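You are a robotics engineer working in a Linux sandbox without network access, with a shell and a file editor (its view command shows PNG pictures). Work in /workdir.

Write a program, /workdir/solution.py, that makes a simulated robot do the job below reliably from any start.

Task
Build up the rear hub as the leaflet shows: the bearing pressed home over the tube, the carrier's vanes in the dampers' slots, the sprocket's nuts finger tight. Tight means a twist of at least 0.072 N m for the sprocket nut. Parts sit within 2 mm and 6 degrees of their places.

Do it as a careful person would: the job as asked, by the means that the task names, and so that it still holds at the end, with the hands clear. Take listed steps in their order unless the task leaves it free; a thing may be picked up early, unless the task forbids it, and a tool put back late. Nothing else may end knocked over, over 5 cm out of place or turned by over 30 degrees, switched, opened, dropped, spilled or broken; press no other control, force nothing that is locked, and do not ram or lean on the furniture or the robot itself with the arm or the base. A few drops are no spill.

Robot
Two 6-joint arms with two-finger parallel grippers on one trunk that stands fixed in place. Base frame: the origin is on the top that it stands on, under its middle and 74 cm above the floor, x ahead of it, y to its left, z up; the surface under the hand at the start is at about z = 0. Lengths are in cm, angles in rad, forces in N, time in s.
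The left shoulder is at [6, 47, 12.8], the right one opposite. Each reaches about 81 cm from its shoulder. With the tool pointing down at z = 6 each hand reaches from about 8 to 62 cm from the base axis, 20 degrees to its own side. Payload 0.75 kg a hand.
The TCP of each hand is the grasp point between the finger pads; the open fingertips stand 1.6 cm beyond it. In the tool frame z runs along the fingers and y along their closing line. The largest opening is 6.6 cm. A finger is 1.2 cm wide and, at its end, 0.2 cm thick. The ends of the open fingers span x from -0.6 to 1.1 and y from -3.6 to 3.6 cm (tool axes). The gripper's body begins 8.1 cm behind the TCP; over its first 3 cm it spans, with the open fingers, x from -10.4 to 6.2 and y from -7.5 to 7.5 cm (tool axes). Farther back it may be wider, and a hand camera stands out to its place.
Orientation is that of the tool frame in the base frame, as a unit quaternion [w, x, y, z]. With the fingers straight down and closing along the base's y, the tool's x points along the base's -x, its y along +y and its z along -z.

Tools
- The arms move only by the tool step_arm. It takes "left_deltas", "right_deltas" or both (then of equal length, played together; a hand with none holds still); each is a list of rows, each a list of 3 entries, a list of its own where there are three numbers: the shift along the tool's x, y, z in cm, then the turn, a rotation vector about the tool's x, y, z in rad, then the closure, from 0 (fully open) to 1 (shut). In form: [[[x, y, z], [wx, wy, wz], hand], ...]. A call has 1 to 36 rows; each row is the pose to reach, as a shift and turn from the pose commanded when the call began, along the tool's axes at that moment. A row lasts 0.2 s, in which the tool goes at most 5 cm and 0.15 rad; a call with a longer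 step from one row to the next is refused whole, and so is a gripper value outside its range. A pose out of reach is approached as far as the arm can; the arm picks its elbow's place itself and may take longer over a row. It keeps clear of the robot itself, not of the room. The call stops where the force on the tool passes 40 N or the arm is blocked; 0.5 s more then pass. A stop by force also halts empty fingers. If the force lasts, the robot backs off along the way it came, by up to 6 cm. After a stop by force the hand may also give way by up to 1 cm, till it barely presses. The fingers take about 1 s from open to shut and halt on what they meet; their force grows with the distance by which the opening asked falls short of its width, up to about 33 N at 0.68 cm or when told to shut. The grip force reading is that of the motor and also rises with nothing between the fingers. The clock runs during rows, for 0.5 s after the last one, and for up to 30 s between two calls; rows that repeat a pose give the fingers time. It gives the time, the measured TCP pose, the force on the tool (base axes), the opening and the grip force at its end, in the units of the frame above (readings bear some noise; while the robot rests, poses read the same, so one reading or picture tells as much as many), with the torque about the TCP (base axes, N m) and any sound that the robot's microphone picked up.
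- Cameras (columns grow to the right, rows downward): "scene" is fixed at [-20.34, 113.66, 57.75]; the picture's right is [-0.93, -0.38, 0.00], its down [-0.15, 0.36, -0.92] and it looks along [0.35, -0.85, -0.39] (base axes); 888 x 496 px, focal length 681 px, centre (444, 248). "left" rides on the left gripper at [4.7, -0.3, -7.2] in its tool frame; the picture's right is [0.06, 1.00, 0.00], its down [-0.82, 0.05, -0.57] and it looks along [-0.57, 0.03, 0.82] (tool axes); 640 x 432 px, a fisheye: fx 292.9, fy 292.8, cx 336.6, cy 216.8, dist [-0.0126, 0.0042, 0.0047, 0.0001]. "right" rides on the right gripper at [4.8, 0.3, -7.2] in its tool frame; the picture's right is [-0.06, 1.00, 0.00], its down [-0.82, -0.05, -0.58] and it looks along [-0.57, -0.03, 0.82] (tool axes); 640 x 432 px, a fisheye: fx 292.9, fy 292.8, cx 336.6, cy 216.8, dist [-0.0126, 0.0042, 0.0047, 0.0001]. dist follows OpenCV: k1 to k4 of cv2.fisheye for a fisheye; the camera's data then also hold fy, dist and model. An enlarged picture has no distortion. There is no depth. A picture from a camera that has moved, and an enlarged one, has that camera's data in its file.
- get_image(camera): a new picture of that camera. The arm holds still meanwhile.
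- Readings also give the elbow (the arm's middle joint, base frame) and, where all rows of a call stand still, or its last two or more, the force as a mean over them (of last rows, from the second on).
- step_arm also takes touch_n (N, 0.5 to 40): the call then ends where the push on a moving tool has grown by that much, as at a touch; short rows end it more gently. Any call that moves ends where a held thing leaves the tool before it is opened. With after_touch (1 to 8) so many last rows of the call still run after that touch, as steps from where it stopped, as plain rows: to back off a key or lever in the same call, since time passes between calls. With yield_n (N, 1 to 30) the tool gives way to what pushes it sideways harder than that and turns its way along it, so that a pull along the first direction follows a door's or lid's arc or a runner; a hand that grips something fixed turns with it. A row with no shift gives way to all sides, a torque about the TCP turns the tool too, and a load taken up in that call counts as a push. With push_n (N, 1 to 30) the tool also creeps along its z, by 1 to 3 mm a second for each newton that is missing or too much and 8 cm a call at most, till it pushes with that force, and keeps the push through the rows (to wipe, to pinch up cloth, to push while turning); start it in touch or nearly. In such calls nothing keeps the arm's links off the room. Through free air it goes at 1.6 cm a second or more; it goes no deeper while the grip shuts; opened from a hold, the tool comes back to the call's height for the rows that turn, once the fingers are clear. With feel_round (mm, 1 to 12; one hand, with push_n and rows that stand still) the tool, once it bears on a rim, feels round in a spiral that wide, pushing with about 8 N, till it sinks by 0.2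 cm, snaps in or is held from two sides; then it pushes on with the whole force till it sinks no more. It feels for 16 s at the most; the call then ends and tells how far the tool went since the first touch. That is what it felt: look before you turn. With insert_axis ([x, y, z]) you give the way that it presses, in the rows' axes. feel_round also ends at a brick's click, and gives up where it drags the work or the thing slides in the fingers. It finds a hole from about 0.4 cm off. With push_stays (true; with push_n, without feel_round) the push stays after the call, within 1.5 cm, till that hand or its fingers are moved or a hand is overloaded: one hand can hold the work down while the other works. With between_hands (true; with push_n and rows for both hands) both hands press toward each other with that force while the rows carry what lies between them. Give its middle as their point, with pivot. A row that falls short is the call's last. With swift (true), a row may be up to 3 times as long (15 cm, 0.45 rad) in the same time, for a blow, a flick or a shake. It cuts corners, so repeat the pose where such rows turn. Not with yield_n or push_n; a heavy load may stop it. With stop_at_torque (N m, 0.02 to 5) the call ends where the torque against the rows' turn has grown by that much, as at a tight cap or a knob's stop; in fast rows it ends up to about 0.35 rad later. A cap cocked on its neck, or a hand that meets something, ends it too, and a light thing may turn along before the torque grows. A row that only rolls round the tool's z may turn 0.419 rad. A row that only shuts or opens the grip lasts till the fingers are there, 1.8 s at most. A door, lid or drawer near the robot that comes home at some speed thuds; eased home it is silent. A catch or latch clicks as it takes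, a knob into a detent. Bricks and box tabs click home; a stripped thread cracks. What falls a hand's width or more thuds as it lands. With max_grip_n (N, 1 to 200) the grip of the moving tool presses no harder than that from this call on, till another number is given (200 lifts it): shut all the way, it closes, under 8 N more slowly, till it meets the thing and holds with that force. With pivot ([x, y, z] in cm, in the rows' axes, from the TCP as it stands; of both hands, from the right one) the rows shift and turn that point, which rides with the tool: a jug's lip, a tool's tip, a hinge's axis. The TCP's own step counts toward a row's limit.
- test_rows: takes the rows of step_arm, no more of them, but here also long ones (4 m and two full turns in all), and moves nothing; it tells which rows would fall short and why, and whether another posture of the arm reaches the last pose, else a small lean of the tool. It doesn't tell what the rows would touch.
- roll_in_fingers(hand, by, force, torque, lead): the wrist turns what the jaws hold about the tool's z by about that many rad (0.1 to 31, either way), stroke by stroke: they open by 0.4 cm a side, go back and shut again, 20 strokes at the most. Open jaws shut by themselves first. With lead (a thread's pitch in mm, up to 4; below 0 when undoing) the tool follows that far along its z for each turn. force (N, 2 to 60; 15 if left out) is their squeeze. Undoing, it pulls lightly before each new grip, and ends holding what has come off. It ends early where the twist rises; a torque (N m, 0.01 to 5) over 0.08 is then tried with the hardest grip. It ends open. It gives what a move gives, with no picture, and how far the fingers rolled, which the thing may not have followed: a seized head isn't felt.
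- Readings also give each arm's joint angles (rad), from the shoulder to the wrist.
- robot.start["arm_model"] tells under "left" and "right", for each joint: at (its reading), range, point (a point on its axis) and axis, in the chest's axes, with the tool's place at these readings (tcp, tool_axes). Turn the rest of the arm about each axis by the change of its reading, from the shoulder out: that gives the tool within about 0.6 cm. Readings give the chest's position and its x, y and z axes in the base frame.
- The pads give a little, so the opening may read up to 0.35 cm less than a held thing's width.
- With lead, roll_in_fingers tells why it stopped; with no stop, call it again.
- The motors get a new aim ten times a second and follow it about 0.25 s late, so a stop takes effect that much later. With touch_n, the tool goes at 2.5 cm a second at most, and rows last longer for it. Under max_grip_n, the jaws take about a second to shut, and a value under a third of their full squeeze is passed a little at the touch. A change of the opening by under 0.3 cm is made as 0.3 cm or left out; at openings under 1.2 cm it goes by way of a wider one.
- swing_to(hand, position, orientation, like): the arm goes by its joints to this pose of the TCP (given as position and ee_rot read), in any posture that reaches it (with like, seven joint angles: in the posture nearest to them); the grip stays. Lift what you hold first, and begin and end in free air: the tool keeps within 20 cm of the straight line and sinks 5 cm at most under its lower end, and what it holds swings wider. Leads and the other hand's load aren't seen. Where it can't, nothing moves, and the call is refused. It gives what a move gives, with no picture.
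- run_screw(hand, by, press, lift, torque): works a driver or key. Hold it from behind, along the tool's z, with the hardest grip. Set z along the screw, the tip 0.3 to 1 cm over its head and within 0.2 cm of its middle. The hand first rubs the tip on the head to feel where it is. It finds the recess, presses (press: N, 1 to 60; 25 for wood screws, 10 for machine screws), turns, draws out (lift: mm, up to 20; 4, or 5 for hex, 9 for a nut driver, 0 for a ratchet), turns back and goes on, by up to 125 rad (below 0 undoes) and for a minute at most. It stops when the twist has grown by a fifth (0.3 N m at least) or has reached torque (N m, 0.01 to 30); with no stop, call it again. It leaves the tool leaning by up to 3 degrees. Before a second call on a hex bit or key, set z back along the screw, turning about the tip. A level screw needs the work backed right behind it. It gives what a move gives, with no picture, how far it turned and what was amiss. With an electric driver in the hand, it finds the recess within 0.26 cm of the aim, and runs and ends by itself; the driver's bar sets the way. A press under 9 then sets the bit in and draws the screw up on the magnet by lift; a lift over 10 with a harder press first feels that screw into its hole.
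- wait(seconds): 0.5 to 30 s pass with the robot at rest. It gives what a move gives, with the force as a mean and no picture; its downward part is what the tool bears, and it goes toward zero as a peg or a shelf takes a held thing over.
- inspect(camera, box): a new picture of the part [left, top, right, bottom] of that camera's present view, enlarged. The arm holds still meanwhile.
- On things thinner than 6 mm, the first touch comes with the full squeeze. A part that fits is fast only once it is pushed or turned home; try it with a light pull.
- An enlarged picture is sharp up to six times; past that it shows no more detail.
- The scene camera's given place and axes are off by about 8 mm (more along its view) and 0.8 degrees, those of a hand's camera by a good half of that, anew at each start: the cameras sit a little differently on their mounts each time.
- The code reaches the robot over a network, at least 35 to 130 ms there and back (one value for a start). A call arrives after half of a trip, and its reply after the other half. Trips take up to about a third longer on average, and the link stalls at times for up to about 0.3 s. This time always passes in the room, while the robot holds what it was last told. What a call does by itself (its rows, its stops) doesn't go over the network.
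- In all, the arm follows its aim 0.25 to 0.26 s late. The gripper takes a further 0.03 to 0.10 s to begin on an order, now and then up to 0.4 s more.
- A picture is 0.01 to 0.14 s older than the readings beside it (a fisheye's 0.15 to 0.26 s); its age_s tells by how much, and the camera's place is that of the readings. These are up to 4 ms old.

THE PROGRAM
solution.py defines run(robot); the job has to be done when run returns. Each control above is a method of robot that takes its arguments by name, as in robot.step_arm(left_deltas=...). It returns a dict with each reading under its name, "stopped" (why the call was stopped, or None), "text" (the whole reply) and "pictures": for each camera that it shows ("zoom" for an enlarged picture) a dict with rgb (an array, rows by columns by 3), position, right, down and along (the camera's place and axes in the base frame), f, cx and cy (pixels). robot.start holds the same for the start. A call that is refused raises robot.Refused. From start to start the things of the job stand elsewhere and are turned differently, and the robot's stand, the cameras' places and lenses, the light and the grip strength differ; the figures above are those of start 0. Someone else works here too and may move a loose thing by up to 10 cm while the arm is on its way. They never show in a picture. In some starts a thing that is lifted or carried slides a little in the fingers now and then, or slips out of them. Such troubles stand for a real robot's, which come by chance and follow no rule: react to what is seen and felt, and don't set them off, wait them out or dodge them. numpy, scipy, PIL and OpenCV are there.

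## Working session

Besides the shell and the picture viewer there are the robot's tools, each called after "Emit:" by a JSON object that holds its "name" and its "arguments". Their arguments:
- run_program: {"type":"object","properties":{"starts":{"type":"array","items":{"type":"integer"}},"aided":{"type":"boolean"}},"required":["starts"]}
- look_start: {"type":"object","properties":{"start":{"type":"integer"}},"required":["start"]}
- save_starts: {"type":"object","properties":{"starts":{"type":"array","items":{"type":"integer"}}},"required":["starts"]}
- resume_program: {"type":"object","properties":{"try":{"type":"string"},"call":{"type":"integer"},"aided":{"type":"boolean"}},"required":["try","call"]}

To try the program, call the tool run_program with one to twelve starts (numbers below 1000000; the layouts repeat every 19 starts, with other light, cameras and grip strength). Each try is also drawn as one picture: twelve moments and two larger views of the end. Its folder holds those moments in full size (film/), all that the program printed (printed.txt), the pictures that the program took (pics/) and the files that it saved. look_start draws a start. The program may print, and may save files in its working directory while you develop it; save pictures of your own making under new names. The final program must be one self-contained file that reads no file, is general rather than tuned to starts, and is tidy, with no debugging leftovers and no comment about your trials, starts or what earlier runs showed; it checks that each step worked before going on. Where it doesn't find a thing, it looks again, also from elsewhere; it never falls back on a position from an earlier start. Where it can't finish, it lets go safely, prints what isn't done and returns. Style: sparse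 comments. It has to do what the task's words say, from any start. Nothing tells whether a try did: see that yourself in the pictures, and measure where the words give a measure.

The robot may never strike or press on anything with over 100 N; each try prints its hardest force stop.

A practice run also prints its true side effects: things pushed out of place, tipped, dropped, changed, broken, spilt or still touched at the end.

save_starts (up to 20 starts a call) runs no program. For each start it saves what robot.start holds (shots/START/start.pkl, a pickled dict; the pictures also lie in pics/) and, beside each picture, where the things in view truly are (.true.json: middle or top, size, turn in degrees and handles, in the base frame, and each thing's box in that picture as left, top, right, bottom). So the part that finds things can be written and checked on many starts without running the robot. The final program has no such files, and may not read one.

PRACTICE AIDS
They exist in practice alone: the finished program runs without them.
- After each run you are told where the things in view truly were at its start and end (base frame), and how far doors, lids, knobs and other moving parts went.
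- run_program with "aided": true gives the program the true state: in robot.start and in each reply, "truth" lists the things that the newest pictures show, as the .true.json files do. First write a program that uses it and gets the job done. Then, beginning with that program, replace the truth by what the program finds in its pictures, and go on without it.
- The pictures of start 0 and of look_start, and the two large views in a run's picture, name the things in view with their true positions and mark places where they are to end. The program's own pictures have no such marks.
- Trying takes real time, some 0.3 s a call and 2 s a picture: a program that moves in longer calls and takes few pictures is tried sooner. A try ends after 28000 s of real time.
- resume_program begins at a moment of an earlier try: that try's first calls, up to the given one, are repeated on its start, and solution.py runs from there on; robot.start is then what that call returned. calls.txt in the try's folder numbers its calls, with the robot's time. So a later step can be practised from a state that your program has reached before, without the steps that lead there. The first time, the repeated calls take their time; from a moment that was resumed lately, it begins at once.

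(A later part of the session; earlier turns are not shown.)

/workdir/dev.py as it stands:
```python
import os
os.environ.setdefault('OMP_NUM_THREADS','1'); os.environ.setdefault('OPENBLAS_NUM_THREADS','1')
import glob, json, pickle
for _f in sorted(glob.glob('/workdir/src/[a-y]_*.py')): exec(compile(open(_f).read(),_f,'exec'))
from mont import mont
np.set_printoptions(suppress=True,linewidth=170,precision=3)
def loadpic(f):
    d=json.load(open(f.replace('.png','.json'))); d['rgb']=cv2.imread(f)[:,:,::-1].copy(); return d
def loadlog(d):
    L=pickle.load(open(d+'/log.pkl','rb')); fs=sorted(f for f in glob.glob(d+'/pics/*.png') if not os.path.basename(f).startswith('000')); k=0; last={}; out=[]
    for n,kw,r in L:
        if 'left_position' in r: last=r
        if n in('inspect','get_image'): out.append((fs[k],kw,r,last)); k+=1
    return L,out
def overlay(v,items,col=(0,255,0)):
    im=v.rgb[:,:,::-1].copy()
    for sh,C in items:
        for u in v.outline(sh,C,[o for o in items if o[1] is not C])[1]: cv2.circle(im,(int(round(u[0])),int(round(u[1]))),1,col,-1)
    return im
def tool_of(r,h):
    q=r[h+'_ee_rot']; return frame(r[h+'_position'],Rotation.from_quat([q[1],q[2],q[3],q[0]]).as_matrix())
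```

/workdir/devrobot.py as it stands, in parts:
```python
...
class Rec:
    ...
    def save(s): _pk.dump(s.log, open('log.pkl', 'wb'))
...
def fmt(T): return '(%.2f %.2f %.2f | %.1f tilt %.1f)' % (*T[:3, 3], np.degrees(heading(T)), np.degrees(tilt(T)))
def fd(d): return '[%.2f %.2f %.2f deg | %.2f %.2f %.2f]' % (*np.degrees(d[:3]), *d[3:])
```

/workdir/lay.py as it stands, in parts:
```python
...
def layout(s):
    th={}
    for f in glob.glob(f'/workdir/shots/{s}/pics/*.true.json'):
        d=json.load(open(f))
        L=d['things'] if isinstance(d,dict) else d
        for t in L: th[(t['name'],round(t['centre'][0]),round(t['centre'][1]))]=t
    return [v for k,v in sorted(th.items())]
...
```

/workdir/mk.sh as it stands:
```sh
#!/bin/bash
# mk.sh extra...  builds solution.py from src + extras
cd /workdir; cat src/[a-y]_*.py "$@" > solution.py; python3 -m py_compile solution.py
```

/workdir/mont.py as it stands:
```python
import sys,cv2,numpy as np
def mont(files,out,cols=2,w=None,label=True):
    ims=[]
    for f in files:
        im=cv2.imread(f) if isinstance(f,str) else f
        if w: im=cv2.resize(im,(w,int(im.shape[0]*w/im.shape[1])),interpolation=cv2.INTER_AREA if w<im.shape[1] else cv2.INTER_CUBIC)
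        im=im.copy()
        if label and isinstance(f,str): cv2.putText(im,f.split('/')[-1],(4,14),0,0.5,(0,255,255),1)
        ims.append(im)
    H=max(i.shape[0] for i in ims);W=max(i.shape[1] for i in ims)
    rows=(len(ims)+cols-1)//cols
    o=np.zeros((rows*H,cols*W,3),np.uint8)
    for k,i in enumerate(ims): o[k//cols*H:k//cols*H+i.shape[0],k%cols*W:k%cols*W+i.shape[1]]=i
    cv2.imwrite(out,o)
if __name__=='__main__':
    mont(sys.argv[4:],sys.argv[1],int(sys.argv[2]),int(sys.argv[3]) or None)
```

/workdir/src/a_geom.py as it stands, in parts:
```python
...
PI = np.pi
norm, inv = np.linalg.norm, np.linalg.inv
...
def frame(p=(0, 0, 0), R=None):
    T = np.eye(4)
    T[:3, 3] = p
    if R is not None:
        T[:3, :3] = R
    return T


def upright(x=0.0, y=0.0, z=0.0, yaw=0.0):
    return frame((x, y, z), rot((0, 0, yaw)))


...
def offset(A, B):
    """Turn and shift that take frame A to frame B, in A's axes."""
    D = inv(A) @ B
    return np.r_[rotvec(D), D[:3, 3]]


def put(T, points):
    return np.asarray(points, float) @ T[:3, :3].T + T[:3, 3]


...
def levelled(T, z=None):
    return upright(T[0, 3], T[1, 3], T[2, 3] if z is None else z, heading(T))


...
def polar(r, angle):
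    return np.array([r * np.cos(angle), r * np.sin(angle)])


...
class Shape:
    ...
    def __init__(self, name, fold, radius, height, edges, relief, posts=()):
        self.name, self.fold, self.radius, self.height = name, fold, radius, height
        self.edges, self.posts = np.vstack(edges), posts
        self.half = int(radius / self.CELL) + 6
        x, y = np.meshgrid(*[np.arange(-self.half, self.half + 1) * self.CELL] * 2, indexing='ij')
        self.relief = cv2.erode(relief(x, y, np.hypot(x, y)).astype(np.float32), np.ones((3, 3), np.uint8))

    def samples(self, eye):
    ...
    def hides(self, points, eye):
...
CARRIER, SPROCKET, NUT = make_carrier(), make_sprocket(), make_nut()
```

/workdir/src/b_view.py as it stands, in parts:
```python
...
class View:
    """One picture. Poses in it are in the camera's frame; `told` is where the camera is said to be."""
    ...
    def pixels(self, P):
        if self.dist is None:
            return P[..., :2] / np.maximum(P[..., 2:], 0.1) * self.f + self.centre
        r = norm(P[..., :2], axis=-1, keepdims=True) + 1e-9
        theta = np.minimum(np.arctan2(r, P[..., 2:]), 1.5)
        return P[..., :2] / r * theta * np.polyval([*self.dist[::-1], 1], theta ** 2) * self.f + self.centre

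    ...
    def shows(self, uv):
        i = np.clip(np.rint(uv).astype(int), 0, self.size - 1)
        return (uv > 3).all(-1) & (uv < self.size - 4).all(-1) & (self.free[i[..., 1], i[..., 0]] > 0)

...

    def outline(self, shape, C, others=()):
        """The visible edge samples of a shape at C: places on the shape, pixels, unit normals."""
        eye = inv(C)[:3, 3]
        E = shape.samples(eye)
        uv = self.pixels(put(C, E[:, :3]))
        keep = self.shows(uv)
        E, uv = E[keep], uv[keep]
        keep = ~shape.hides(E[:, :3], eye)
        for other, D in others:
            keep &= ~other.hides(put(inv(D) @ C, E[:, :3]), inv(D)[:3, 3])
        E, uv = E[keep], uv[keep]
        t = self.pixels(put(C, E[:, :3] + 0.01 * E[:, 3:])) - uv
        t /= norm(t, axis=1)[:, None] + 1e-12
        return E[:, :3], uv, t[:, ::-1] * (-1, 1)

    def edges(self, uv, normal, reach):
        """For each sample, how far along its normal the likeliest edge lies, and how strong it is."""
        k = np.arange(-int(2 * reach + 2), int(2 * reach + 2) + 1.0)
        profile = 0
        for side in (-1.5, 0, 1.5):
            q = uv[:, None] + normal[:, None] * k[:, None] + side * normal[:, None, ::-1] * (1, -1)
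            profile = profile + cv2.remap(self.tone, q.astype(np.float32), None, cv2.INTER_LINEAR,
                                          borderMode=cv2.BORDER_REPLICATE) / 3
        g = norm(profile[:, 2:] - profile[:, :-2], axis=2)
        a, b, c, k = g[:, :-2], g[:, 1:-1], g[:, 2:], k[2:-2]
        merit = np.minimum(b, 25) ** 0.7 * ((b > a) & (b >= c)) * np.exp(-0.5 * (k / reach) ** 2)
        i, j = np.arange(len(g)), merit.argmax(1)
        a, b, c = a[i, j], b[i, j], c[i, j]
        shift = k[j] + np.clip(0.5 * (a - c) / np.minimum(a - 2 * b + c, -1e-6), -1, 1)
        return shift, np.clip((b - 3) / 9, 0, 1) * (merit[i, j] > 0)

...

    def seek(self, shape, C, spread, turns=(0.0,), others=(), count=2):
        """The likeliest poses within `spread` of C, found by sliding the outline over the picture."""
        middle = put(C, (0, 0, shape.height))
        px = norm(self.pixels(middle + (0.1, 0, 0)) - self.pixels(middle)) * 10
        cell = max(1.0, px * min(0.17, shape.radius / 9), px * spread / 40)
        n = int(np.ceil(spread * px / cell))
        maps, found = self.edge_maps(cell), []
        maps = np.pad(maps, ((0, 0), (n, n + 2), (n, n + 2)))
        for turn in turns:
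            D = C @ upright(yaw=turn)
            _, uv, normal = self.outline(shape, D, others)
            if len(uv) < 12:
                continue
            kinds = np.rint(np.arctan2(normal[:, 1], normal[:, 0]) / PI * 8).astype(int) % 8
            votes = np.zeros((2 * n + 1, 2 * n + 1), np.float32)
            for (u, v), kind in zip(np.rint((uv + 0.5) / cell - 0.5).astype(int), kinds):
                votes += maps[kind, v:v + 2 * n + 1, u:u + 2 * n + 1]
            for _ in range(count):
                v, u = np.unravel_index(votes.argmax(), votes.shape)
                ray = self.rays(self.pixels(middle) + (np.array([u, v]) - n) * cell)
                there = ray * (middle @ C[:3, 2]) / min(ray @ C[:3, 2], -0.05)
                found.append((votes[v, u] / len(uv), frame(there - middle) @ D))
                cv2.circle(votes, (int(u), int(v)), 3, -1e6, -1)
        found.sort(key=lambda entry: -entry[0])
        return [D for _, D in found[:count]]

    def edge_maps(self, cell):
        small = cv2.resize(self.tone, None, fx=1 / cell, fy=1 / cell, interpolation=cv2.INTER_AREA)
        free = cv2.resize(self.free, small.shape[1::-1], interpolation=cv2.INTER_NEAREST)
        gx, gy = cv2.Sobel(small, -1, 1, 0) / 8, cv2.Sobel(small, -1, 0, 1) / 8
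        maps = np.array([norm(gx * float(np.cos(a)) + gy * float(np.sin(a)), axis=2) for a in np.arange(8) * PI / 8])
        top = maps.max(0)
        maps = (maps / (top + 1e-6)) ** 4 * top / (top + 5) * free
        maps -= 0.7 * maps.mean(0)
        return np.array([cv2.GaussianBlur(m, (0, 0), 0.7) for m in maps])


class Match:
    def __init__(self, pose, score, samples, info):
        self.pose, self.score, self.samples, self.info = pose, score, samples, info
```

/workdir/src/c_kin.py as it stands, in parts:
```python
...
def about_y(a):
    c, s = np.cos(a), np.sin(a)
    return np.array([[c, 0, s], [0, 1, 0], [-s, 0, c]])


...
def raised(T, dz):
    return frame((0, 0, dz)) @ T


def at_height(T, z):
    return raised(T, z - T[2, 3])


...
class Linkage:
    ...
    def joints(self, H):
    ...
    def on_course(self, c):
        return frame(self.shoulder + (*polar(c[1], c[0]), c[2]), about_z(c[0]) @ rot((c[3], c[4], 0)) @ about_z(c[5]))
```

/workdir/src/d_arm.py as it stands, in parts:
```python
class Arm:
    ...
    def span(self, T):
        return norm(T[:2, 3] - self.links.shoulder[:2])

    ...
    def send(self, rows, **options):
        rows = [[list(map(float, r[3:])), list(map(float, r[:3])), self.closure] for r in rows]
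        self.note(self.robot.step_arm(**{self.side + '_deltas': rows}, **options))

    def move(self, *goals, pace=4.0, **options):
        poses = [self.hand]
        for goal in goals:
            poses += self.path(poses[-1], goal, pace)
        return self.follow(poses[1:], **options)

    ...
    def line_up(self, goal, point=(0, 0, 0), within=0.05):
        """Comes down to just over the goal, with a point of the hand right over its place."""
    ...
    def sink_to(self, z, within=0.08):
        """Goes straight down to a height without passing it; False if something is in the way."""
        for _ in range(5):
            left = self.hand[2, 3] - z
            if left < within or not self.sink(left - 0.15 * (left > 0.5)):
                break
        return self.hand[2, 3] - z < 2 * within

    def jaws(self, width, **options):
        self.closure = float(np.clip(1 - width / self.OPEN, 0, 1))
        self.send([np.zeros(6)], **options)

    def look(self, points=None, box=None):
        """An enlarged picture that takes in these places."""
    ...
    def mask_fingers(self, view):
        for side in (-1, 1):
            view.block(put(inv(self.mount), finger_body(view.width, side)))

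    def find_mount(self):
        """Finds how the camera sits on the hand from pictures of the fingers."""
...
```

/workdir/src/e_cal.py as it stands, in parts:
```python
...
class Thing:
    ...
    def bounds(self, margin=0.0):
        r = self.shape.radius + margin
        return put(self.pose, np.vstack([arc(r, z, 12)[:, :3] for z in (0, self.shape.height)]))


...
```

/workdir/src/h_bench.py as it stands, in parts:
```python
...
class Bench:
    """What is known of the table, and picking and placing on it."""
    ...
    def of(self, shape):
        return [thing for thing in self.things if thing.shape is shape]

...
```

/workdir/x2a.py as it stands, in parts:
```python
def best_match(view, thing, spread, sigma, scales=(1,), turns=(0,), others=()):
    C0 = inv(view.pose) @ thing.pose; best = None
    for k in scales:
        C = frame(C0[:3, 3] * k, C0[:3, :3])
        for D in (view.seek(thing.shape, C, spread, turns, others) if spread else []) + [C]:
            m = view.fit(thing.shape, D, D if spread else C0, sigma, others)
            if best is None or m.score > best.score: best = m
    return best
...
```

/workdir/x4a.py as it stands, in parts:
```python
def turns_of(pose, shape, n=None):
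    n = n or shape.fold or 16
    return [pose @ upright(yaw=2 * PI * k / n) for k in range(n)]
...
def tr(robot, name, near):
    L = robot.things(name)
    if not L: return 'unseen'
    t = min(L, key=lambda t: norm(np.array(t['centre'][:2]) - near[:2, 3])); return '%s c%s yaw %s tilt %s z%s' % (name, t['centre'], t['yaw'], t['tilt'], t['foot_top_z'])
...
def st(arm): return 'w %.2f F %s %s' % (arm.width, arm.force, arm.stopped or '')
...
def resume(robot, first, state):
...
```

```bash
cd /workdir; cut -c1-220 runs/021_start14/printed.txt
```

```text
nut 0.81 (29.71 -10.35 8.56 | 54.1 tilt 0.0) nut c[29.8, -10.1, 8.9] yaw 55.0 tilt 0 z[8.4, 9.5]
[0.19 0.29 0.06 deg | 0.00 -0.04 0.00]
air q5 -0.4430 [-0.04, 0.06, -0.02] w 2.80 0.0 None ['left_mean force', 'right_mean force']
air q5 -0.3980 [0.11, -0.01, -0.03] w 2.80 0.1 None ['left_mean force', 'right_mean force']
air q5 -0.3420 [0.07, -0.05, 0.0] w 2.80 0.0 None ['left_mean force', 'right_mean force']
air q5 -0.3800 [-0.05, 0.0, 0.02] w 2.80 0.1 None ['left_mean force', 'right_mean force']
air q5 -0.4430 [-0.05, 0.02, -0.01] w 2.80 0.0 None ['left_mean force', 'right_mean force']
air q5 -0.4830 [-0.03, 0.06, -0.01] w 2.80 0.1 None ['left_mean force', 'right_mean force']
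w 1.20 F [ 0.1 -0.2  1.6]  15
grip q5 -0.4680 [-0.14, -0.02, 0.05] w 1.20 32.6 None ['left_mean force', 'right_mean force']
grip q5 -0.4420 [0.01, -0.13, 0.04] w 1.20 32.9 None ['left_mean force', 'right_mean force']
grip q5 -0.4050 [0.0, 0.13, -0.01] w 1.20 33.2 None ['left_mean force', 'right_mean force']
grip q5 -0.3770 [-0.07, 0.01, 0.0] w 1.20 33.0 None ['left_mean force', 'right_mean force']
grip q5 -0.3440 [-0.02, 0.12, 0.0] w 1.20 32.5 None ['left_mean force', 'right_mean force']
grip q5 -0.3180 [-0.01, -0.15, -0.01] w 1.20 33.2 None ['left_mean force', 'right_mean force']
grip q5 -0.2830 [-0.04, 0.17, 0.04] w 1.20 33.2 None ['left_mean force', 'right_mean force']
grip q5 -0.2530 [0.0, 0.06, 0.0] w 1.20 33.8 None ['left_mean force', 'right_mean force']
grip q5 -0.2220 [0.06, 0.1, -0.01] w 1.20 32.7 None ['left_mean force', 'right_mean force']
grip q5 -0.1950 [0.08, 0.07, -0.01] w 1.20 32.9 None ['left_mean force', 'right_mean force']
grip q5 -0.1640 [0.09, 0.06, -0.02] w 1.20 32.8 None ['left_mean force', 'right_mean force']
grip q5 -0.1290 [0.02, 0.12, -0.02] w 1.20 32.8 None ['left_mean force', 'right_mean force']
grip q5 -0.1120 [-0.12, -0.02, 0.02] w 1.20 32.5 None ['left_mean force', 'right_mean force']
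grip q5 -0.0840 [0.03, -0.12, 0.03] w 1.20 33.4 None ['left_mean force', 'right_mean force']
nut c[29.9, -10.1, 8.9] yaw 31.0 tilt 0 z[8.4, 9.5]
{'stopped': None, 'clock': 649.3, 'stops so far': '1, the hardest at 42 N', 'fingers rolled': 6.004, 'strokes': 4} [0.25 1.33 -7.08 deg | -0.22 -0.04 -0.47] w 2.04 F [ 0.3  0.6 -0.3] 
nut c[29.9, -10.0, 8.8] yaw 48.0 tilt 0 z[8.3, 9.3]
push 0.3 [0.06 -0.20 -0.07 deg | -0.08 0.03 -0.07] w 3.50 F [ 1.6 -0.7  2.5]  ([25.8, -8.2, 7.7], -159.0) ([25.9, -8.1, 3.5], 111.0)
push 0.3 [0.06 -0.20 -0.07 deg | -0.07 0.03 -0.07] w 3.50 F [ 2.  -2.2  3.8]  ([25.8, -8.2, 7.7], -159.0) ([25.9, -8.1, 3.5], 111.0)
push 0.3 [0.05 -0.20 -0.23 deg | -0.07 0.05 -0.07] w 3.50 F [ 2.1 -2.4  3.2]  ([25.8, -8.2, 7.7], -159.0) ([25.9, -8.1, 3.5], 111.0)
push -0.3 [0.05 -0.20 -0.23 deg | -0.08 0.04 -0.07] w 3.50 F [ 1.9 -2.2  4. ]  ([25.8, -8.2, 7.7], -159.0) ([25.9, -8.1, 3.5], 111.0)
push -0.3 [0.05 -0.20 -0.23 deg | -0.08 0.04 -0.07] w 3.50 F [ 0.9 -1.8  4.6]  ([25.8, -8.2, 7.7], -159.0) ([25.9, -8.1, 3.5], 111.0)
push -0.3 [0.05 -0.20 -0.23 deg | -0.08 0.04 -0.07] w 3.50 F [ 0.3 -0.9  3.8]  ([25.8, -8.2, 7.7], -159.0) ([25.9, -8.1, 3.5], 111.0)
push -0.3 [0.16 -0.26 -0.07 deg | -0.09 0.04 -0.07] w 3.50 F [-0.2  1.   3.1]  ([25.8, -8.2, 7.7], -159.0) ([25.9, -8.1, 3.5], 111.0)
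push -0.3 [0.22 -0.16 0.09 deg | -0.08 0.03 -0.08] w 3.47 F [-0.9 -0.1  2.9]  ([25.8, -8.2, 7.7], -159.0) ([25.9, -8.1, 3.5], 111.0)
push -0.3 [0.48 -0.17 0.45 deg | -0.08 0.03 -0.09] w 3.47 F [-2.  -0.4  3.3]  ([25.8, -8.2, 7.7], -159.0) ([25.9, -8.1, 3.5], 111.0)
push 0.3 [0.48 -0.17 0.45 deg | -0.08 0.03 -0.09] w 3.47 F [-2.4  0.4  5.7]  ([25.8, -8.2, 7.7], -159.0) ([25.9, -8.1, 3.5], 111.0)
push 0.3 [0.48 -0.17 0.45 deg | -0.07 0.04 -0.09] w 3.47 F [0.2 2.2 5.7]  ([25.8, -8.2, 7.7], -159.0) ([25.9, -8.1, 3.5], 111.0)
push 0.3 [0.48 -0.17 0.45 deg | -0.08 0.05 -0.09] w 3.47 F [1.7 2.  4.7]  ([25.8, -8.2, 7.7], -159.0) ([25.9, -8.1, 3.5], 111.0)
push 0.3 [0.22 -0.31 0.48 deg | -0.08 0.01 -0.23] w 3.50 F [3.6 5.3 5.4]  ([25.8, -8.3, 7.7], -158.0) ([25.8, -8.2, 3.5], 111.0)
push 0.3 [-0.14 -0.28 0.60 deg | -0.10 0.10 -0.23] w 3.47 F [4.5 8.  5.8]  ([25.8, -8.4, 7.7], -159.0) ([25.8, -8.2, 3.5], 111.0)
push 0.3 [-0.84 -0.35 0.61 deg | -0.11 0.20 -0.25] w 3.47 F [ 7.5 13.3  4.6]  ([25.8, -8.4, 7.7], -159.0) ([25.8, -8.2, 3.5], 111.0)
push -0.3 [-0.84 -0.35 0.50 deg | -0.11 0.20 -0.25] w 3.47 F [ 4.3  5.5 -0.5]  ([25.8, -8.4, 7.7], -159.0) ([25.8, -8.2, 3.5], 111.0)
push -0.3 [-0.25 -0.32 0.60 deg | -0.12 0.20 -0.25] w 3.47 F [0.8 0.7 0.9]  ([25.8, -8.4, 7.7], -159.0) ([25.8, -8.2, 3.5], 111.0)
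push -0.3 [0.47 -0.37 0.70 deg | -0.09 0.19 -0.27] w 3.47 F [-1.8 -4.3  1.5]  ([25.7, -8.4, 7.7], -160.0) ([25.8, -8.2, 3.5], 111.0)
push -0.3 [0.69 -0.30 0.36 deg | -0.05 0.04 -0.28] w 3.47 F [-2.  -5.7  2. ]  ([25.8, -8.3, 7.7], -160.0) ([25.8, -8.2, 3.5], 111.0)
push -0.3 [0.91 -0.25 0.47 deg | -0.05 -0.16 -0.29] w 3.47 F [-4.2 -8.3  2.9]  ([25.9, -8.1, 7.7], -160.0) ([25.8, -8.2, 3.5], 111.0)
push -0.3 [1.25 -0.16 0.82 deg | -0.08 -0.26 -0.28] w 3.47 F [ -5.1 -11.8   5. ]  ([25.9, -8.0, 7.7], -160.0) ([25.8, -8.2, 3.5], 111.0)
push 0.3 [1.25 -0.16 0.82 deg | -0.08 -0.26 -0.30] w 3.47 F [-1.3 -3.9  8.3]  ([25.9, -8.0, 7.7], -160.0) ([25.8, -8.2, 3.5], 111.0)
push 0.3 [0.77 -0.17 0.83 deg | -0.06 -0.25 -0.32] w 3.47 F [ 1.  -0.6  7.3]  ([25.9, -8.0, 7.7], -160.0) ([25.8, -8.2, 3.5], 111.0)
push 0.3 [0.41 -0.14 0.83 deg | -0.07 -0.23 -0.33] w 3.47 F [2.7 3.8 5.8]  ([25.9, -8.0, 7.7], -160.0) ([25.8, -8.2, 3.5], 111.0)
```

```bash
cd /workdir
grep -n roll_in runs/021_start14/calls.txt
cat > x9.py <<'E'
def run(robot):
    robot = Rec(robot)
    try:
        b, hub = resume(robot, '013_start14', '020_start14'); arm = b.arms[1]; b.arms[0].parked = True
        c = b.of(CARRIER)[0]; s = b.of(SPROCKET)[0]
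        nut = min(b.of(NUT), key=lambda t: arm.span(t.pose))
        H = arm.hand; nut.pose = upright(H[0, 3], H[1, 3], 8.35); nut.rest = 8.35; s.pose = at_height(c.pose, 7.7)
        arm.closure = 1 - 2.8 / 6.6
        arm.move(raised(levelled(H), 2.5))
        v = arm.look(nut.bounds(1.0)); arm.mask_fingers(v)
        m = best_match(v, nut, 1, (.006, .006, .3, 1, 1, .3), turns=np.arange(6) * PI / 18); nut.pose = levelled(v.pose @ m.pose); print('nut %.2f' % m.score, fmt(nut.pose), tr(robot, 'nut', nut.pose))
        P = min(turns_of(nut.pose, NUT), key=lambda P: abs(arm.links.joints(P @ upright(yaw=PI / 2))[5] + 2.2))
        goal = at_height(P, 8.35) @ upright(0, 0, .5, PI / 2)
        arm.move(raised(goal, 2.5)); arm.line_up(raised(goal, .4)); arm.sink_to(goal[2, 3]); print(fd(offset(goal, arm.hand)))
        def twist(a, tag, n=1, **kw):
            arm.send([np.r_[0, 0, a * (k + 1) / n, 0, 0, 0] for k in range(n)], **kw); r = arm.reply
            print(robot.n, tag, 'q5 %.4f' % r['right_joint angles'][6], r['right_moment'], 'w %.2f' % arm.width, r['right_contact_force'], r.get('heard'), r['stopped'], r['clock'])
        arm.jaws(0); print(st(arm), robot.n)
        hits = 0
        for k in range(60):
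            twist(.2 if hits == 0 and abs(arm.reply['right_moment'][2]) < .04 and k < 5 else .08, 'grip')
            hits += abs(arm.reply['right_moment'][2]) > .2
            if hits > 6 or arm.q[5] > 2.8: break
        arm.jaws(2.4); arm.look(nut.bounds(1.0)); print(tr(robot, 'nut', nut.pose), tr(robot, 'carrier', nut.pose), tr(robot, 'hub', nut.pose))
    finally:
        robot.save()
E
./mk.sh devrobot.py x2a.py x4a.py x9.py
```

```text
342:342 513.9 s roll_in_fingers
344:344 586.5 s roll_in_fingers
376:376 649.3 s roll_in_fingers
```

Emit:
{"name": "resume_program", "arguments": {"try": "021_start14", "call": 376, "aided": true}}

```text
start 14: the program ran to its end; ended at 676 s after 25 calls; force stops 0; side effects: none; picture: runs/022_start14/film.png
truly, at the start (base frame, cm): rear wheel hub middle [25.8, -7.9, 3.5], turned 112.0 degrees; distance tube middle [16.9, -21.1, 2.4], turned 180.0 degrees; rubber damper middle [24.0, -38.6, 1.2], turned -100.0 degrees; rubber damper middle [36.2, -39.9, 1.2], turned -42.0 degrees; rubber damper middle [20.6, -47.1, 1.2], turned 106.0 degrees; rubber damper middle [37.6, -59.9, 1.2], turned -14.0 degrees; sprocket carrier middle [34.2, -25.8, 2.3], turned 178.0 degrees; rear sprocket middle [34.5, 11.0, 2.5], turned -90.0 degrees; wheel bearing middle [5.5, -26.6, 0.6], turned -72.0 degrees; sprocket nut middle [22.8, 16.6, 0.5], turned 21.0 degrees; sprocket nut middle [18.8, 25.5, 0.5], turned -95.0 degrees; sprocket nut middle [39.4, -13.5, 0.5], turned 166.0 degrees; sprocket nut middle [40.2, -3.0, 0.5], turned -93.0 degrees; leaflet middle [54.4, -6.5, 13.3], turned -90.0 degrees
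truly, at the end (base frame, cm): rear wheel hub middle [25.9, -8.1, 3.5], turned 111.0 degrees; sprocket carrier middle [25.8, -8.1, 7.7], turned -161.0 degrees; rear sprocket middle [25.9, -8.2, 8.0], turned -160.0 degrees; sprocket nut middle [22.8, 16.6, 0.5], turned 21.0 degrees; sprocket nut middle [18.8, 25.5, 0.5], turned -95.0 degrees; sprocket nut middle [29.9, -10.1, 8.8], turned -9.0 degrees; sprocket nut middle [40.2, -3.0, 0.5], turned -93.0 degrees; leaflet middle [54.4, -6.5, 13.3], turned -90.0 degrees
nut 0.78 (29.81 -10.27 8.40 | 47.5 tilt 0.0) nut c[29.9, -10.0, 8.8] yaw 48.0 tilt 0 z[8.3, 9.3]
[-0.04 0.01 -0.32 deg | 0.07 0.05 -0.04]
w 1.20 F [-0.1  0.6  6.8]  10
11 grip q5 -2.2780 [-0.17, -0.06, 0.04] w 1.20 [-0.6, 0.2, 3.1] None None 664.1
12 grip q5 -2.1990 [-0.12, -0.1, 0.05] w 1.20 [-0.4, 1.2, 4.5] None None 665.0
13 grip q5 -2.1150 [0.1, 0.08, 0.01] w 1.20 [0.8, 3.1, 2.1] None None 665.8
14 grip q5 -1.9130 [-0.06, -0.08, 0.01] w 1.20 [1.5, 3.2, 2.5] None None 666.7
15 grip q5 -1.7330 [0.03, -0.09, 0.13] w 1.20 [0.9, 2.3, 1.2] None None 667.5
16 grip q5 -1.6600 [-0.09, 0.04, 0.18] w 1.20 [1.1, 1.3, 4.3] None None 668.4
17 grip q5 -1.5870 [-0.11, 0.02, 0.29] w 1.20 [1.1, 0.8, 4.8] None None 669.2
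18 grip q5 -1.5150 [-0.06, 0.03, 0.3] w 1.23 [0.5, 0.0, 3.8] None None 670.0
19 grip q5 -1.4350 [-0.04, 0.1, 0.36] w 1.23 [-0.3, -0.4, 3.2] None None 671.1
20 grip q5 -1.3600 [0.03, -0.1, 0.38] w 1.26 [0.8, 1.3, 1.8] None None 671.9
21 grip q5 -1.2690 [-0.03, 0.03, 0.3] w 1.29 [-0.7, -2.3, 7.4] None None 672.7
22 grip q5 -1.1900 [0.01, 0.06, 0.26] w 1.34 [0.1, -3.0, 7.0] None None 673.5
23 grip q5 -1.1070 [0.0, 0.0, 0.24] w 1.34 [-1.1, -2.6, 6.8] None None 674.4
nut c[29.9, -10.1, 8.8] yaw -9.0 tilt 0 z[8.3, 9.3] carrier c[25.8, -8.1, 7.7] yaw -161.0 tilt 0 z[5.4, 10.0] hub c[25.9, -8.1, 3.5] yaw 111.0 tilt 0 z[0.0, 7.1]
```

```bash
cd /workdir; cut -c1-220 runs/022_start14/printed.txt | head -30
```

```text
nut 0.78 (29.81 -10.27 8.40 | 47.5 tilt 0.0) nut c[29.9, -10.0, 8.8] yaw 48.0 tilt 0 z[8.3, 9.3]
[-0.04 0.01 -0.32 deg | 0.07 0.05 -0.04]
w 1.20 F [-0.1  0.6  6.8]  10
11 grip q5 -2.2780 [-0.17, -0.06, 0.04] w 1.20 [-0.6, 0.2, 3.1] None None 664.1
12 grip q5 -2.1990 [-0.12, -0.1, 0.05] w 1.20 [-0.4, 1.2, 4.5] None None 665.0
13 grip q5 -2.1150 [0.1, 0.08, 0.01] w 1.20 [0.8, 3.1, 2.1] None None 665.8
14 grip q5 -1.9130 [-0.06, -0.08, 0.01] w 1.20 [1.5, 3.2, 2.5] None None 666.7
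15 grip q5 -1.7330 [0.03, -0.09, 0.13] w 1.20 [0.9, 2.3, 1.2] None None 667.5
16 grip q5 -1.6600 [-0.09, 0.04, 0.18] w 1.20 [1.1, 1.3, 4.3] None None 668.4
17 grip q5 -1.5870 [-0.11, 0.02, 0.29] w 1.20 [1.1, 0.8, 4.8] None None 669.2
18 grip q5 -1.5150 [-0.06, 0.03, 0.3] w 1.23 [0.5, 0.0, 3.8] None None 670.0
19 grip q5 -1.4350 [-0.04, 0.1, 0.36] w 1.23 [-0.3, -0.4, 3.2] None None 671.1
20 grip q5 -1.3600 [0.03, -0.1, 0.38] w 1.26 [0.8, 1.3, 1.8] None None 671.9
21 grip q5 -1.2690 [-0.03, 0.03, 0.3] w 1.29 [-0.7, -2.3, 7.4] None None 672.7
22 grip q5 -1.1900 [0.01, 0.06, 0.26] w 1.34 [0.1, -3.0, 7.0] None None 673.5
23 grip q5 -1.1070 [0.0, 0.0, 0.24] w 1.34 [-1.1, -2.6, 6.8] None None 674.4
nut c[29.9, -10.1, 8.8] yaw -9.0 tilt 0 z[8.3, 9.3] carrier c[25.8, -8.1, 7.7] yaw -161.0 tilt 0 z[5.4, 10.0] hub c[25.9, -8.1, 3.5] yaw 111.0 tilt 0 z[0.0, 7.1]
```

```bash
cd /workdir
python3 - <<'E'
s=open('src/b_view.py').read()
a=s.index("    def seek(self"); b=s.index("class Match")
s=s[:a]+'''    def seek(self, shape, C, spread, turns=(0.0,), others=(), count=2):
        """The likeliest poses within `spread` of C, found by sliding the outline over the picture seen square on."""
        eye = inv(C)[:3, 3]
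        cell = max(min(0.2, shape.radius / 11), norm(eye) / self.f[0], spread / 170)
        n, outlines = int(np.ceil(spread / cell)), []
        for turn in turns:
            T = upright(yaw=turn)
            E = self.unhidden(shape, C @ T, shape.samples(put(inv(T), eye)), others)
            ends = [put(T, P) - eye for P in (E[:, :3], E[:, :3] + 0.01 * E[:, 3:])]
            a, b = (eye[:2] + P[:, :2] * (shape.level - eye[2]) / np.minimum(P[:, 2:], -1) for P in ends)
            kinds = np.rint(np.arctan2(*(b - a).T[::-1]) / PI * 8 + 4).astype(int) % 8
            near = norm(a, axis=1) < shape.radius + 2 * shape.height + 3
            outlines.append(np.c_[kinds, np.rint(a / cell).astype(int)][near])
        m = max(abs(outline[:, 1:]).max(initial=1) for outline in outlines)
        maps = self.edge_maps(C @ upright(z=shape.level), cell, n + m)
        votes = np.zeros((len(turns), 2 * n + 1, 2 * n + 1), np.float32)
        for tally, outline in zip(votes, outlines):
            for kind, u, v in outline + (0, m, m):
                tally += maps[kind, v:v + 2 * n + 1, u:u + 2 * n + 1]
            tally /= len(outline) + 5
        best, found = votes.max(0), []
        for _ in range(count):
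            v, u = np.unravel_index(best.argmax(), best.shape)
            found.append(C @ upright((u - n) * cell, (v - n) * cell, 0, turns[votes[:, v, u].argmax()]))
            cv2.circle(best, (int(u), int(v)), max(3, int(min(spread / 5, shape.radius / 2) / cell)), -1e6, -1)
        return found

    def edge_maps(self, C, cell, n):
        """How clearly an edge of each of eight directions shows, over a square of the plane of C."""
        steps = (np.arange(4 * n + 2) / 2 - n - 0.25) * cell
        uv = self.pixels(C[:3, 3] + steps[:, None, None] * C[:3, 1] + steps[:, None] * C[:3, 0]).astype(np.float32)
        flat, free = (cv2.resize(cv2.remap(image, uv, None, cv2.INTER_LINEAR), (2 * n + 1, 2 * n + 1),
                                 interpolation=cv2.INTER_AREA) for image in (self.tone, self.free.astype(np.float32)))
        gx, gy = cv2.Sobel(flat, -1, 1, 0) / 8, cv2.Sobel(flat, -1, 0, 1) / 8
        xx, xy, yy = (gx * gx).sum(2), (gx * gy).sum(2), (gy * gy).sum(2)
        power = np.array([xx * c * c + 2 * xy * c * s + yy * s * s for c, s in polar(1, np.arange(8) * PI / 8).T.tolist()])
        top = power.max(0) + 1e-6
        maps = (power / top) ** 2 / (1 + 5 / np.sqrt(top)) * cv2.erode((free > 0.99).astype(np.uint8), None)
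        maps -= 0.7 * maps.mean(0)
        return np.array([cv2.GaussianBlur(m, (0, 0), 0.7) for m in maps])


'''+s[b:]
a=s.index("    def outline(self"); b=s.index("    def edges(self")
s=s[:a]+'''    @staticmethod
    def unhidden(shape, C, E, others):
        for other, D in [(shape, C), *others]:
            E = E[~other.hides(put(inv(D) @ C, E[:, :3]), inv(D)[:3, 3])]
        return E

    def outline(self, shape, C, others=()):
        """The visible edge samples of a shape at C: places on the shape, pixels, unit normals."""
        E = shape.samples(inv(C)[:3, 3])
        E = self.unhidden(shape, C, E[self.shows(self.pixels(put(C, E[:, :3])))], others)
        uv = self.pixels(put(C, E[:, :3]))
        t = self.pixels(put(C, E[:, :3] + 0.01 * E[:, 3:])) - uv
        t /= norm(t, axis=1)[:, None] + 1e-12
        return E[:, :3], uv, t[:, ::-1] * (-1, 1)

'''+s[b:]
open('src/b_view.py','w').write(s)
s=open('src/a_geom.py').read()
s=s.replace('''        self.edges, self.posts = np.vstack(edges), posts
''','''        self.edges, self.posts = np.vstack(edges), posts
        self.level = np.percentile(self.edges[:, 2], 65)
''')
open('src/a_geom.py','w').write(s)
E
cat > x10.py <<'E'
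def run(robot):
    robot = Rec(robot)
    try:
        b = Bench(robot); out = []
        for arm in b.arms: arm.move(arm.links.on_course(np.r_[0.0, 21, 11, 0, 0, 0])); arm.parked = True
        for arm in b.arms:
            s = -np.sign(arm.links.shoulder[1])
            print(arm.find_mount(), [round(m.score, 2) for m in arm.finger_matches], fd(offset(arm.nominal_mount, arm.mount)))
            for bearing, span, lean in ((-.25, 19, 0), (.6, 19, 0), (1.45, 19, 0), (1.4, 40, .15), (1.05, 40, .15), (.65, 40, .15), (.22, 40, .15), (-.2, 40, .15), (.7, 40, 1.0)):
                H = arm.links.on_course(np.r_[s * bearing, span, 11.5, 0, -lean, 0]); arm.move(H, hold=2)
                v = arm.look(box=(166, 0, 506, 340) if lean < .5 else (122, 0, 550, 428)); out.append((arm.side, v.q, v.width))
            arm.move(arm.links.on_course(np.r_[0.0, 21, 11, 0, 0, 0]))
        _pk.dump((out, [(a.mount, [(m.pose, m.score, m.samples, m.info) for m in a.finger_matches]) for a in b.arms]), open('views.pkl', 'wb'))
    finally:
        robot.save()
E
./mk.sh devrobot.py x10.py
```

```text
(no output)
```

Emit:
{"name": "run_program", "arguments": {"starts": [101,102], "aided": true}}

```text
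start 101: the program ran to its end; ended at 75 s after 52 calls; force stops 0; side effects: none; picture: runs/023_start101/film.png
truly, at the start (base frame, cm): rear wheel hub middle [27.5, 6.0, 3.5], turned -80.0 degrees; distance tube middle [20.5, -8.3, 2.4], turned 4.0 degrees; rubber damper middle [28.7, -28.6, 1.2], turned 147.0 degrees; rubber damper middle [13.2, -29.7, 1.2], turned 88.0 degrees; rubber damper middle [48.9, -26.6, 1.2], turned -113.0 degrees; rubber damper middle [7.7, -12.3, 1.2], turned -134.0 degrees; sprocket carrier middle [39.5, -11.8, 2.3], turned -77.0 degrees; rear sprocket middle [34.5, 26.0, 2.5], turned -90.0 degrees; wheel bearing middle [43.5, -35.0, 0.6], turned 125.0 degrees; sprocket nut middle [20.1, 33.7, 0.5], turned 14.0 degrees; sprocket nut middle [36.4, 18.5, 0.5], turned -49.0 degrees; sprocket nut middle [11.3, -3.9, 0.5], turned 103.0 degrees; sprocket nut middle [10.6, 20.2, 0.5], turned 57.0 degrees; leaflet middle [59.6, 13.6, 13.3], turned -93.0 degrees
truly, at the end (base frame, cm): rear wheel hub middle [27.5, 6.0, 3.5], turned -80.0 degrees; distance tube middle [20.5, -8.3, 2.4], turned 4.0 degrees; rubber damper middle [28.7, -28.6, 1.2], turned 147.0 degrees; rubber damper middle [13.2, -29.7, 1.2], turned 88.0 degrees; rubber damper middle [48.9, -26.6, 1.2], turned -113.0 degrees; rubber damper middle [7.7, -12.3, 1.2], turned -134.0 degrees; sprocket carrier middle [39.5, -11.8, 2.3], turned -77.0 degrees; rear sprocket middle [34.5, 26.0, 2.5], turned -90.0 degrees; wheel bearing middle [43.5, -35.0, 0.6], turned 125.0 degrees; sprocket nut middle [20.1, 33.7, 0.5], turned 14.0 degrees; sprocket nut middle [36.4, 18.5, 0.5], turned -49.0 degrees; sprocket nut middle [11.3, -3.9, 0.5],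 turned 103.0 degrees; sprocket nut middle [10.6, 20.2, 0.5], turned 57.0 degrees
True [0.98, 1.0, 0.98] [-0.07 0.91 0.02 deg | -0.31 0.31 -0.71]
True [0.98, 0.99, 1.0] [-0.07 -0.22 -0.17 deg | 0.14 0.50 0.00]

start 102: the program ran to its end; ended at 73 s after 52 calls; force stops 0; side effects: none; picture: runs/023_start102/film.png
truly, at the start (base frame, cm): rear wheel hub middle [31.5, 12.1, 3.5], turned -71.0 degrees; distance tube middle [7.2, 12.3, 2.4], turned -3.0 degrees; rubber damper middle [14.5, -18.0, 1.2], turned -50.0 degrees; rubber damper middle [50.5, -15.1, 1.2], turned 37.0 degrees; rubber damper middle [56.8, -25.9, 1.2], turned 18.0 degrees; rubber damper middle [18.1, -36.9, 1.2], turned -88.0 degrees; sprocket carrier middle [32.3, -10.5, 2.3], turned -88.0 degrees; rear sprocket middle [34.5, 31.0, 2.5], turned -90.0 degrees; wheel bearing middle [6.6, 7.2, 0.6], turned 117.0 degrees; sprocket nut middle [4.9, 17.5, 0.5], turned 12.0 degrees; sprocket nut middle [27.8, 42.8, 0.5], turned 68.0 degrees; sprocket nut middle [17.3, 11.0, 0.5], turned 19.0 degrees; sprocket nut middle [10.6, 28.4, 0.5], turned 24.0 degrees; leaflet middle [57.0, 19.0, 13.3], turned -89.0 degrees
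truly, at the end (base frame, cm): rear wheel hub middle [31.5, 12.1, 3.5], turned -71.0 degrees; distance tube middle [7.2, 12.3, 2.4], turned -3.0 degrees; rubber damper middle [14.5, -18.0, 1.2], turned -50.0 degrees; rubber damper middle [50.5, -15.1, 1.2], turned 37.0 degrees; rubber damper middle [56.8, -25.9, 1.2], turned 18.0 degrees; rubber damper middle [18.1, -36.9, 1.2], turned -88.0 degrees; sprocket carrier middle [32.3, -10.5, 2.3], turned -88.0 degrees; rear sprocket middle [34.5, 31.0, 2.5], turned -90.0 degrees; wheel bearing middle [6.6, 7.2, 0.6], turned 117.0 degrees; sprocket nut middle [4.9, 17.5, 0.5], turned 12.0 degrees; sprocket nut middle [27.8, 42.8, 0.5], turned 68.0 degrees; sprocket nut middle [17.3, 11.0, 0.5], turned 19.0 degrees; sprocket nut middle [10.6, 28.4, 0.5], turned 24.0 degrees; leaflet middle [57.0, 19.0, 13.3], turned -89.0 degrees
True [0.96, 0.99, 0.95] [0.32 -0.23 -0.21 deg | -0.25 -0.32 0.35]
True [0.93, 0.94, 0.94] [-0.26 -0.13 -0.12 deg | -0.08 -0.04 -0.46]
```

```bash
cd /workdir; python3 mont.py tmp/m.png 6 300 $(ls runs/023_start101/pics/*zoom.png | sed -n '4,12p;16,24p')
```

```text
(no output)
```

View /workdir/tmp/m.png

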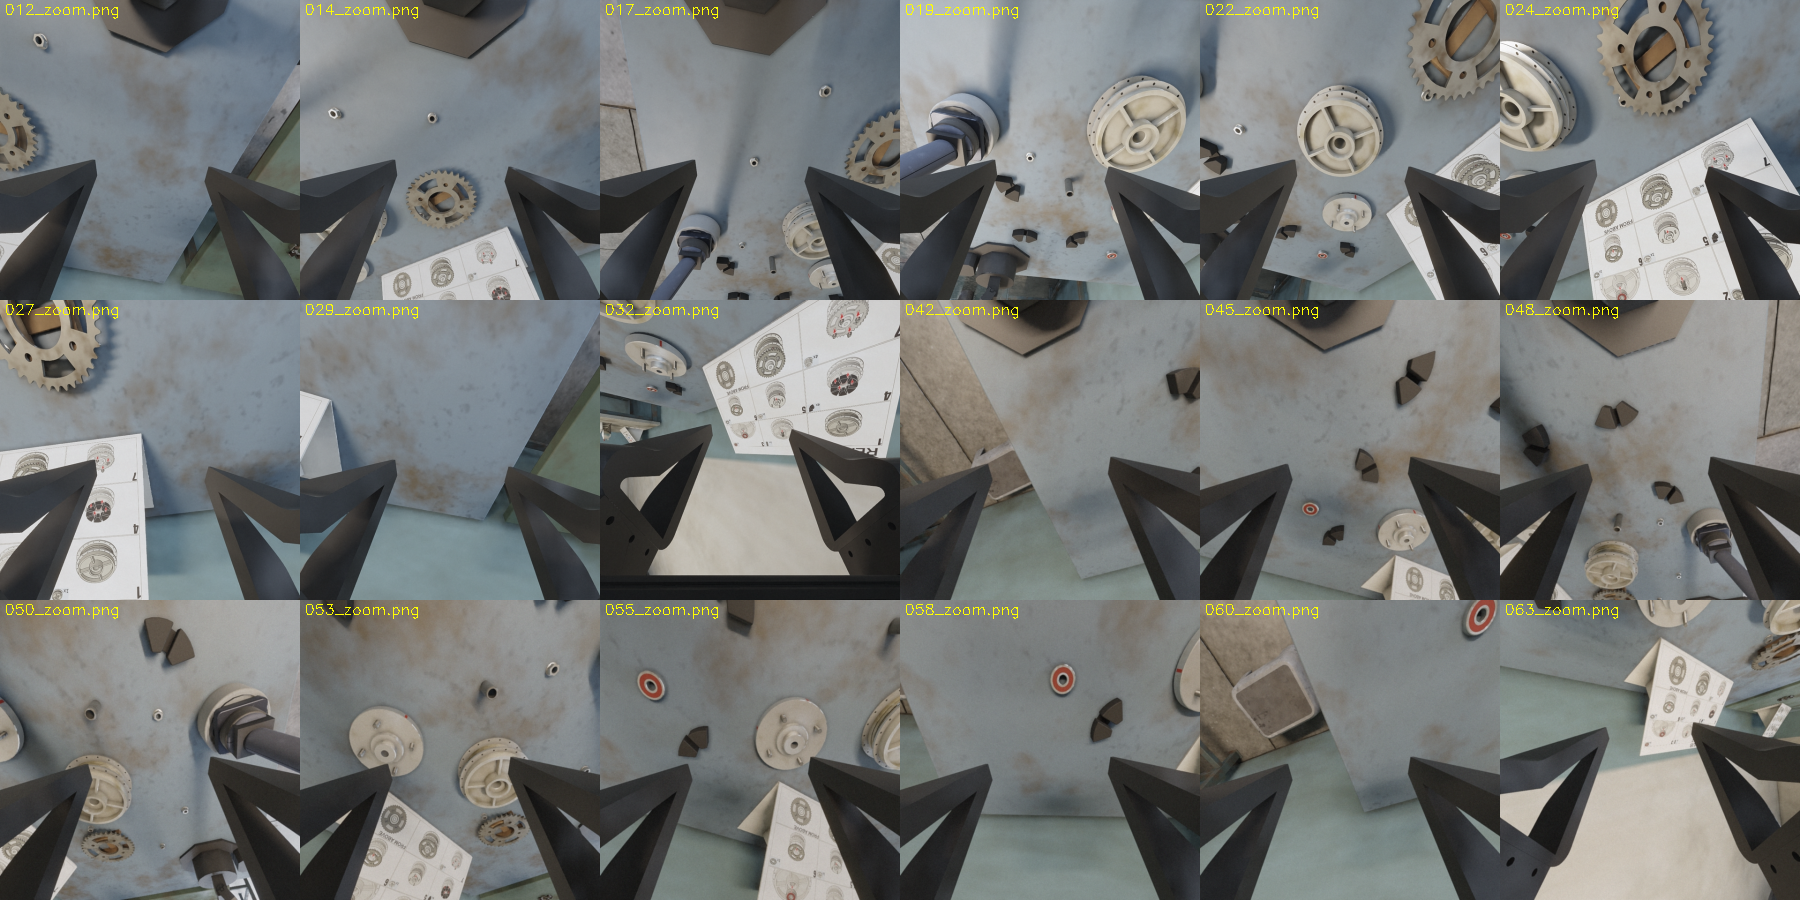

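```bash
cd /workdir; cat > t3.py <<'E'
from dev import *
f='runs/002_start4/pics/001_zoom.png'; v=View(loadpic(f))
import json
lf=[t for t in __import__('lay').layout(4) if t['name']=='leaflet'][0]; print(lf)
P=upright(*lf['centre'][:2],0,np.radians(lf['yaw']+90))
outs=[]
for f,P in (('runs/023_start101/pics/032_zoom.png',upright(59.6,13.6,0,np.radians(-3))),('runs/002_start4/pics/001_zoom.png',P),('shots/12/pics/000_scene.png',None),('shots/8/pics/000_scene.png',None)):
    if P is None:
        lf=[t for t in __import__('lay').layout(int(f.split('/')[1])) if t['name']=='leaflet'][0]; P=upright(*lf['centre'][:2],0,np.radians(lf['yaw']+90))
    v=View(loadpic(f))
    a=np.arctan2(26.3,13.8)
    F=P@frame((-9.65,0,0.2),about_y(-a))
    s=np.arange(-4,36,0.05); t=np.arange(-26,26,0.05)
    G=F[:3,3]+s[::-1,None,None]*F[:3,0]-t[None,:,None]*F[:3,1]
    uv=v.pixels(put(inv(v.told),G)).astype(np.float32)
    im=cv2.remap(v.rgb[:,:,::-1].copy(),uv,None,cv2.INTER_LINEAR)
    cv2.rectangle(im,(100,int((36-29.7)*20)),(940,720),(0,0,255),1)
    outs.append(im)
cv2.imwrite('tmp/m.png',cv2.resize(np.vstack([np.hstack(outs[:2]),np.hstack(outs[2:])]),None,fx=.8,fy=.8))
E
python3 t3.py
```

```text
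{'name': 'leaflet', 'centre': [67.4, 11.6, 13.3], 'size': [42.0, 19.3, 26.5], 'yaw': -90.0, 'tilt': 0, 'foot_top_z': [0.0, 26.5], 'box': [170, 247, 523, 449]}
```

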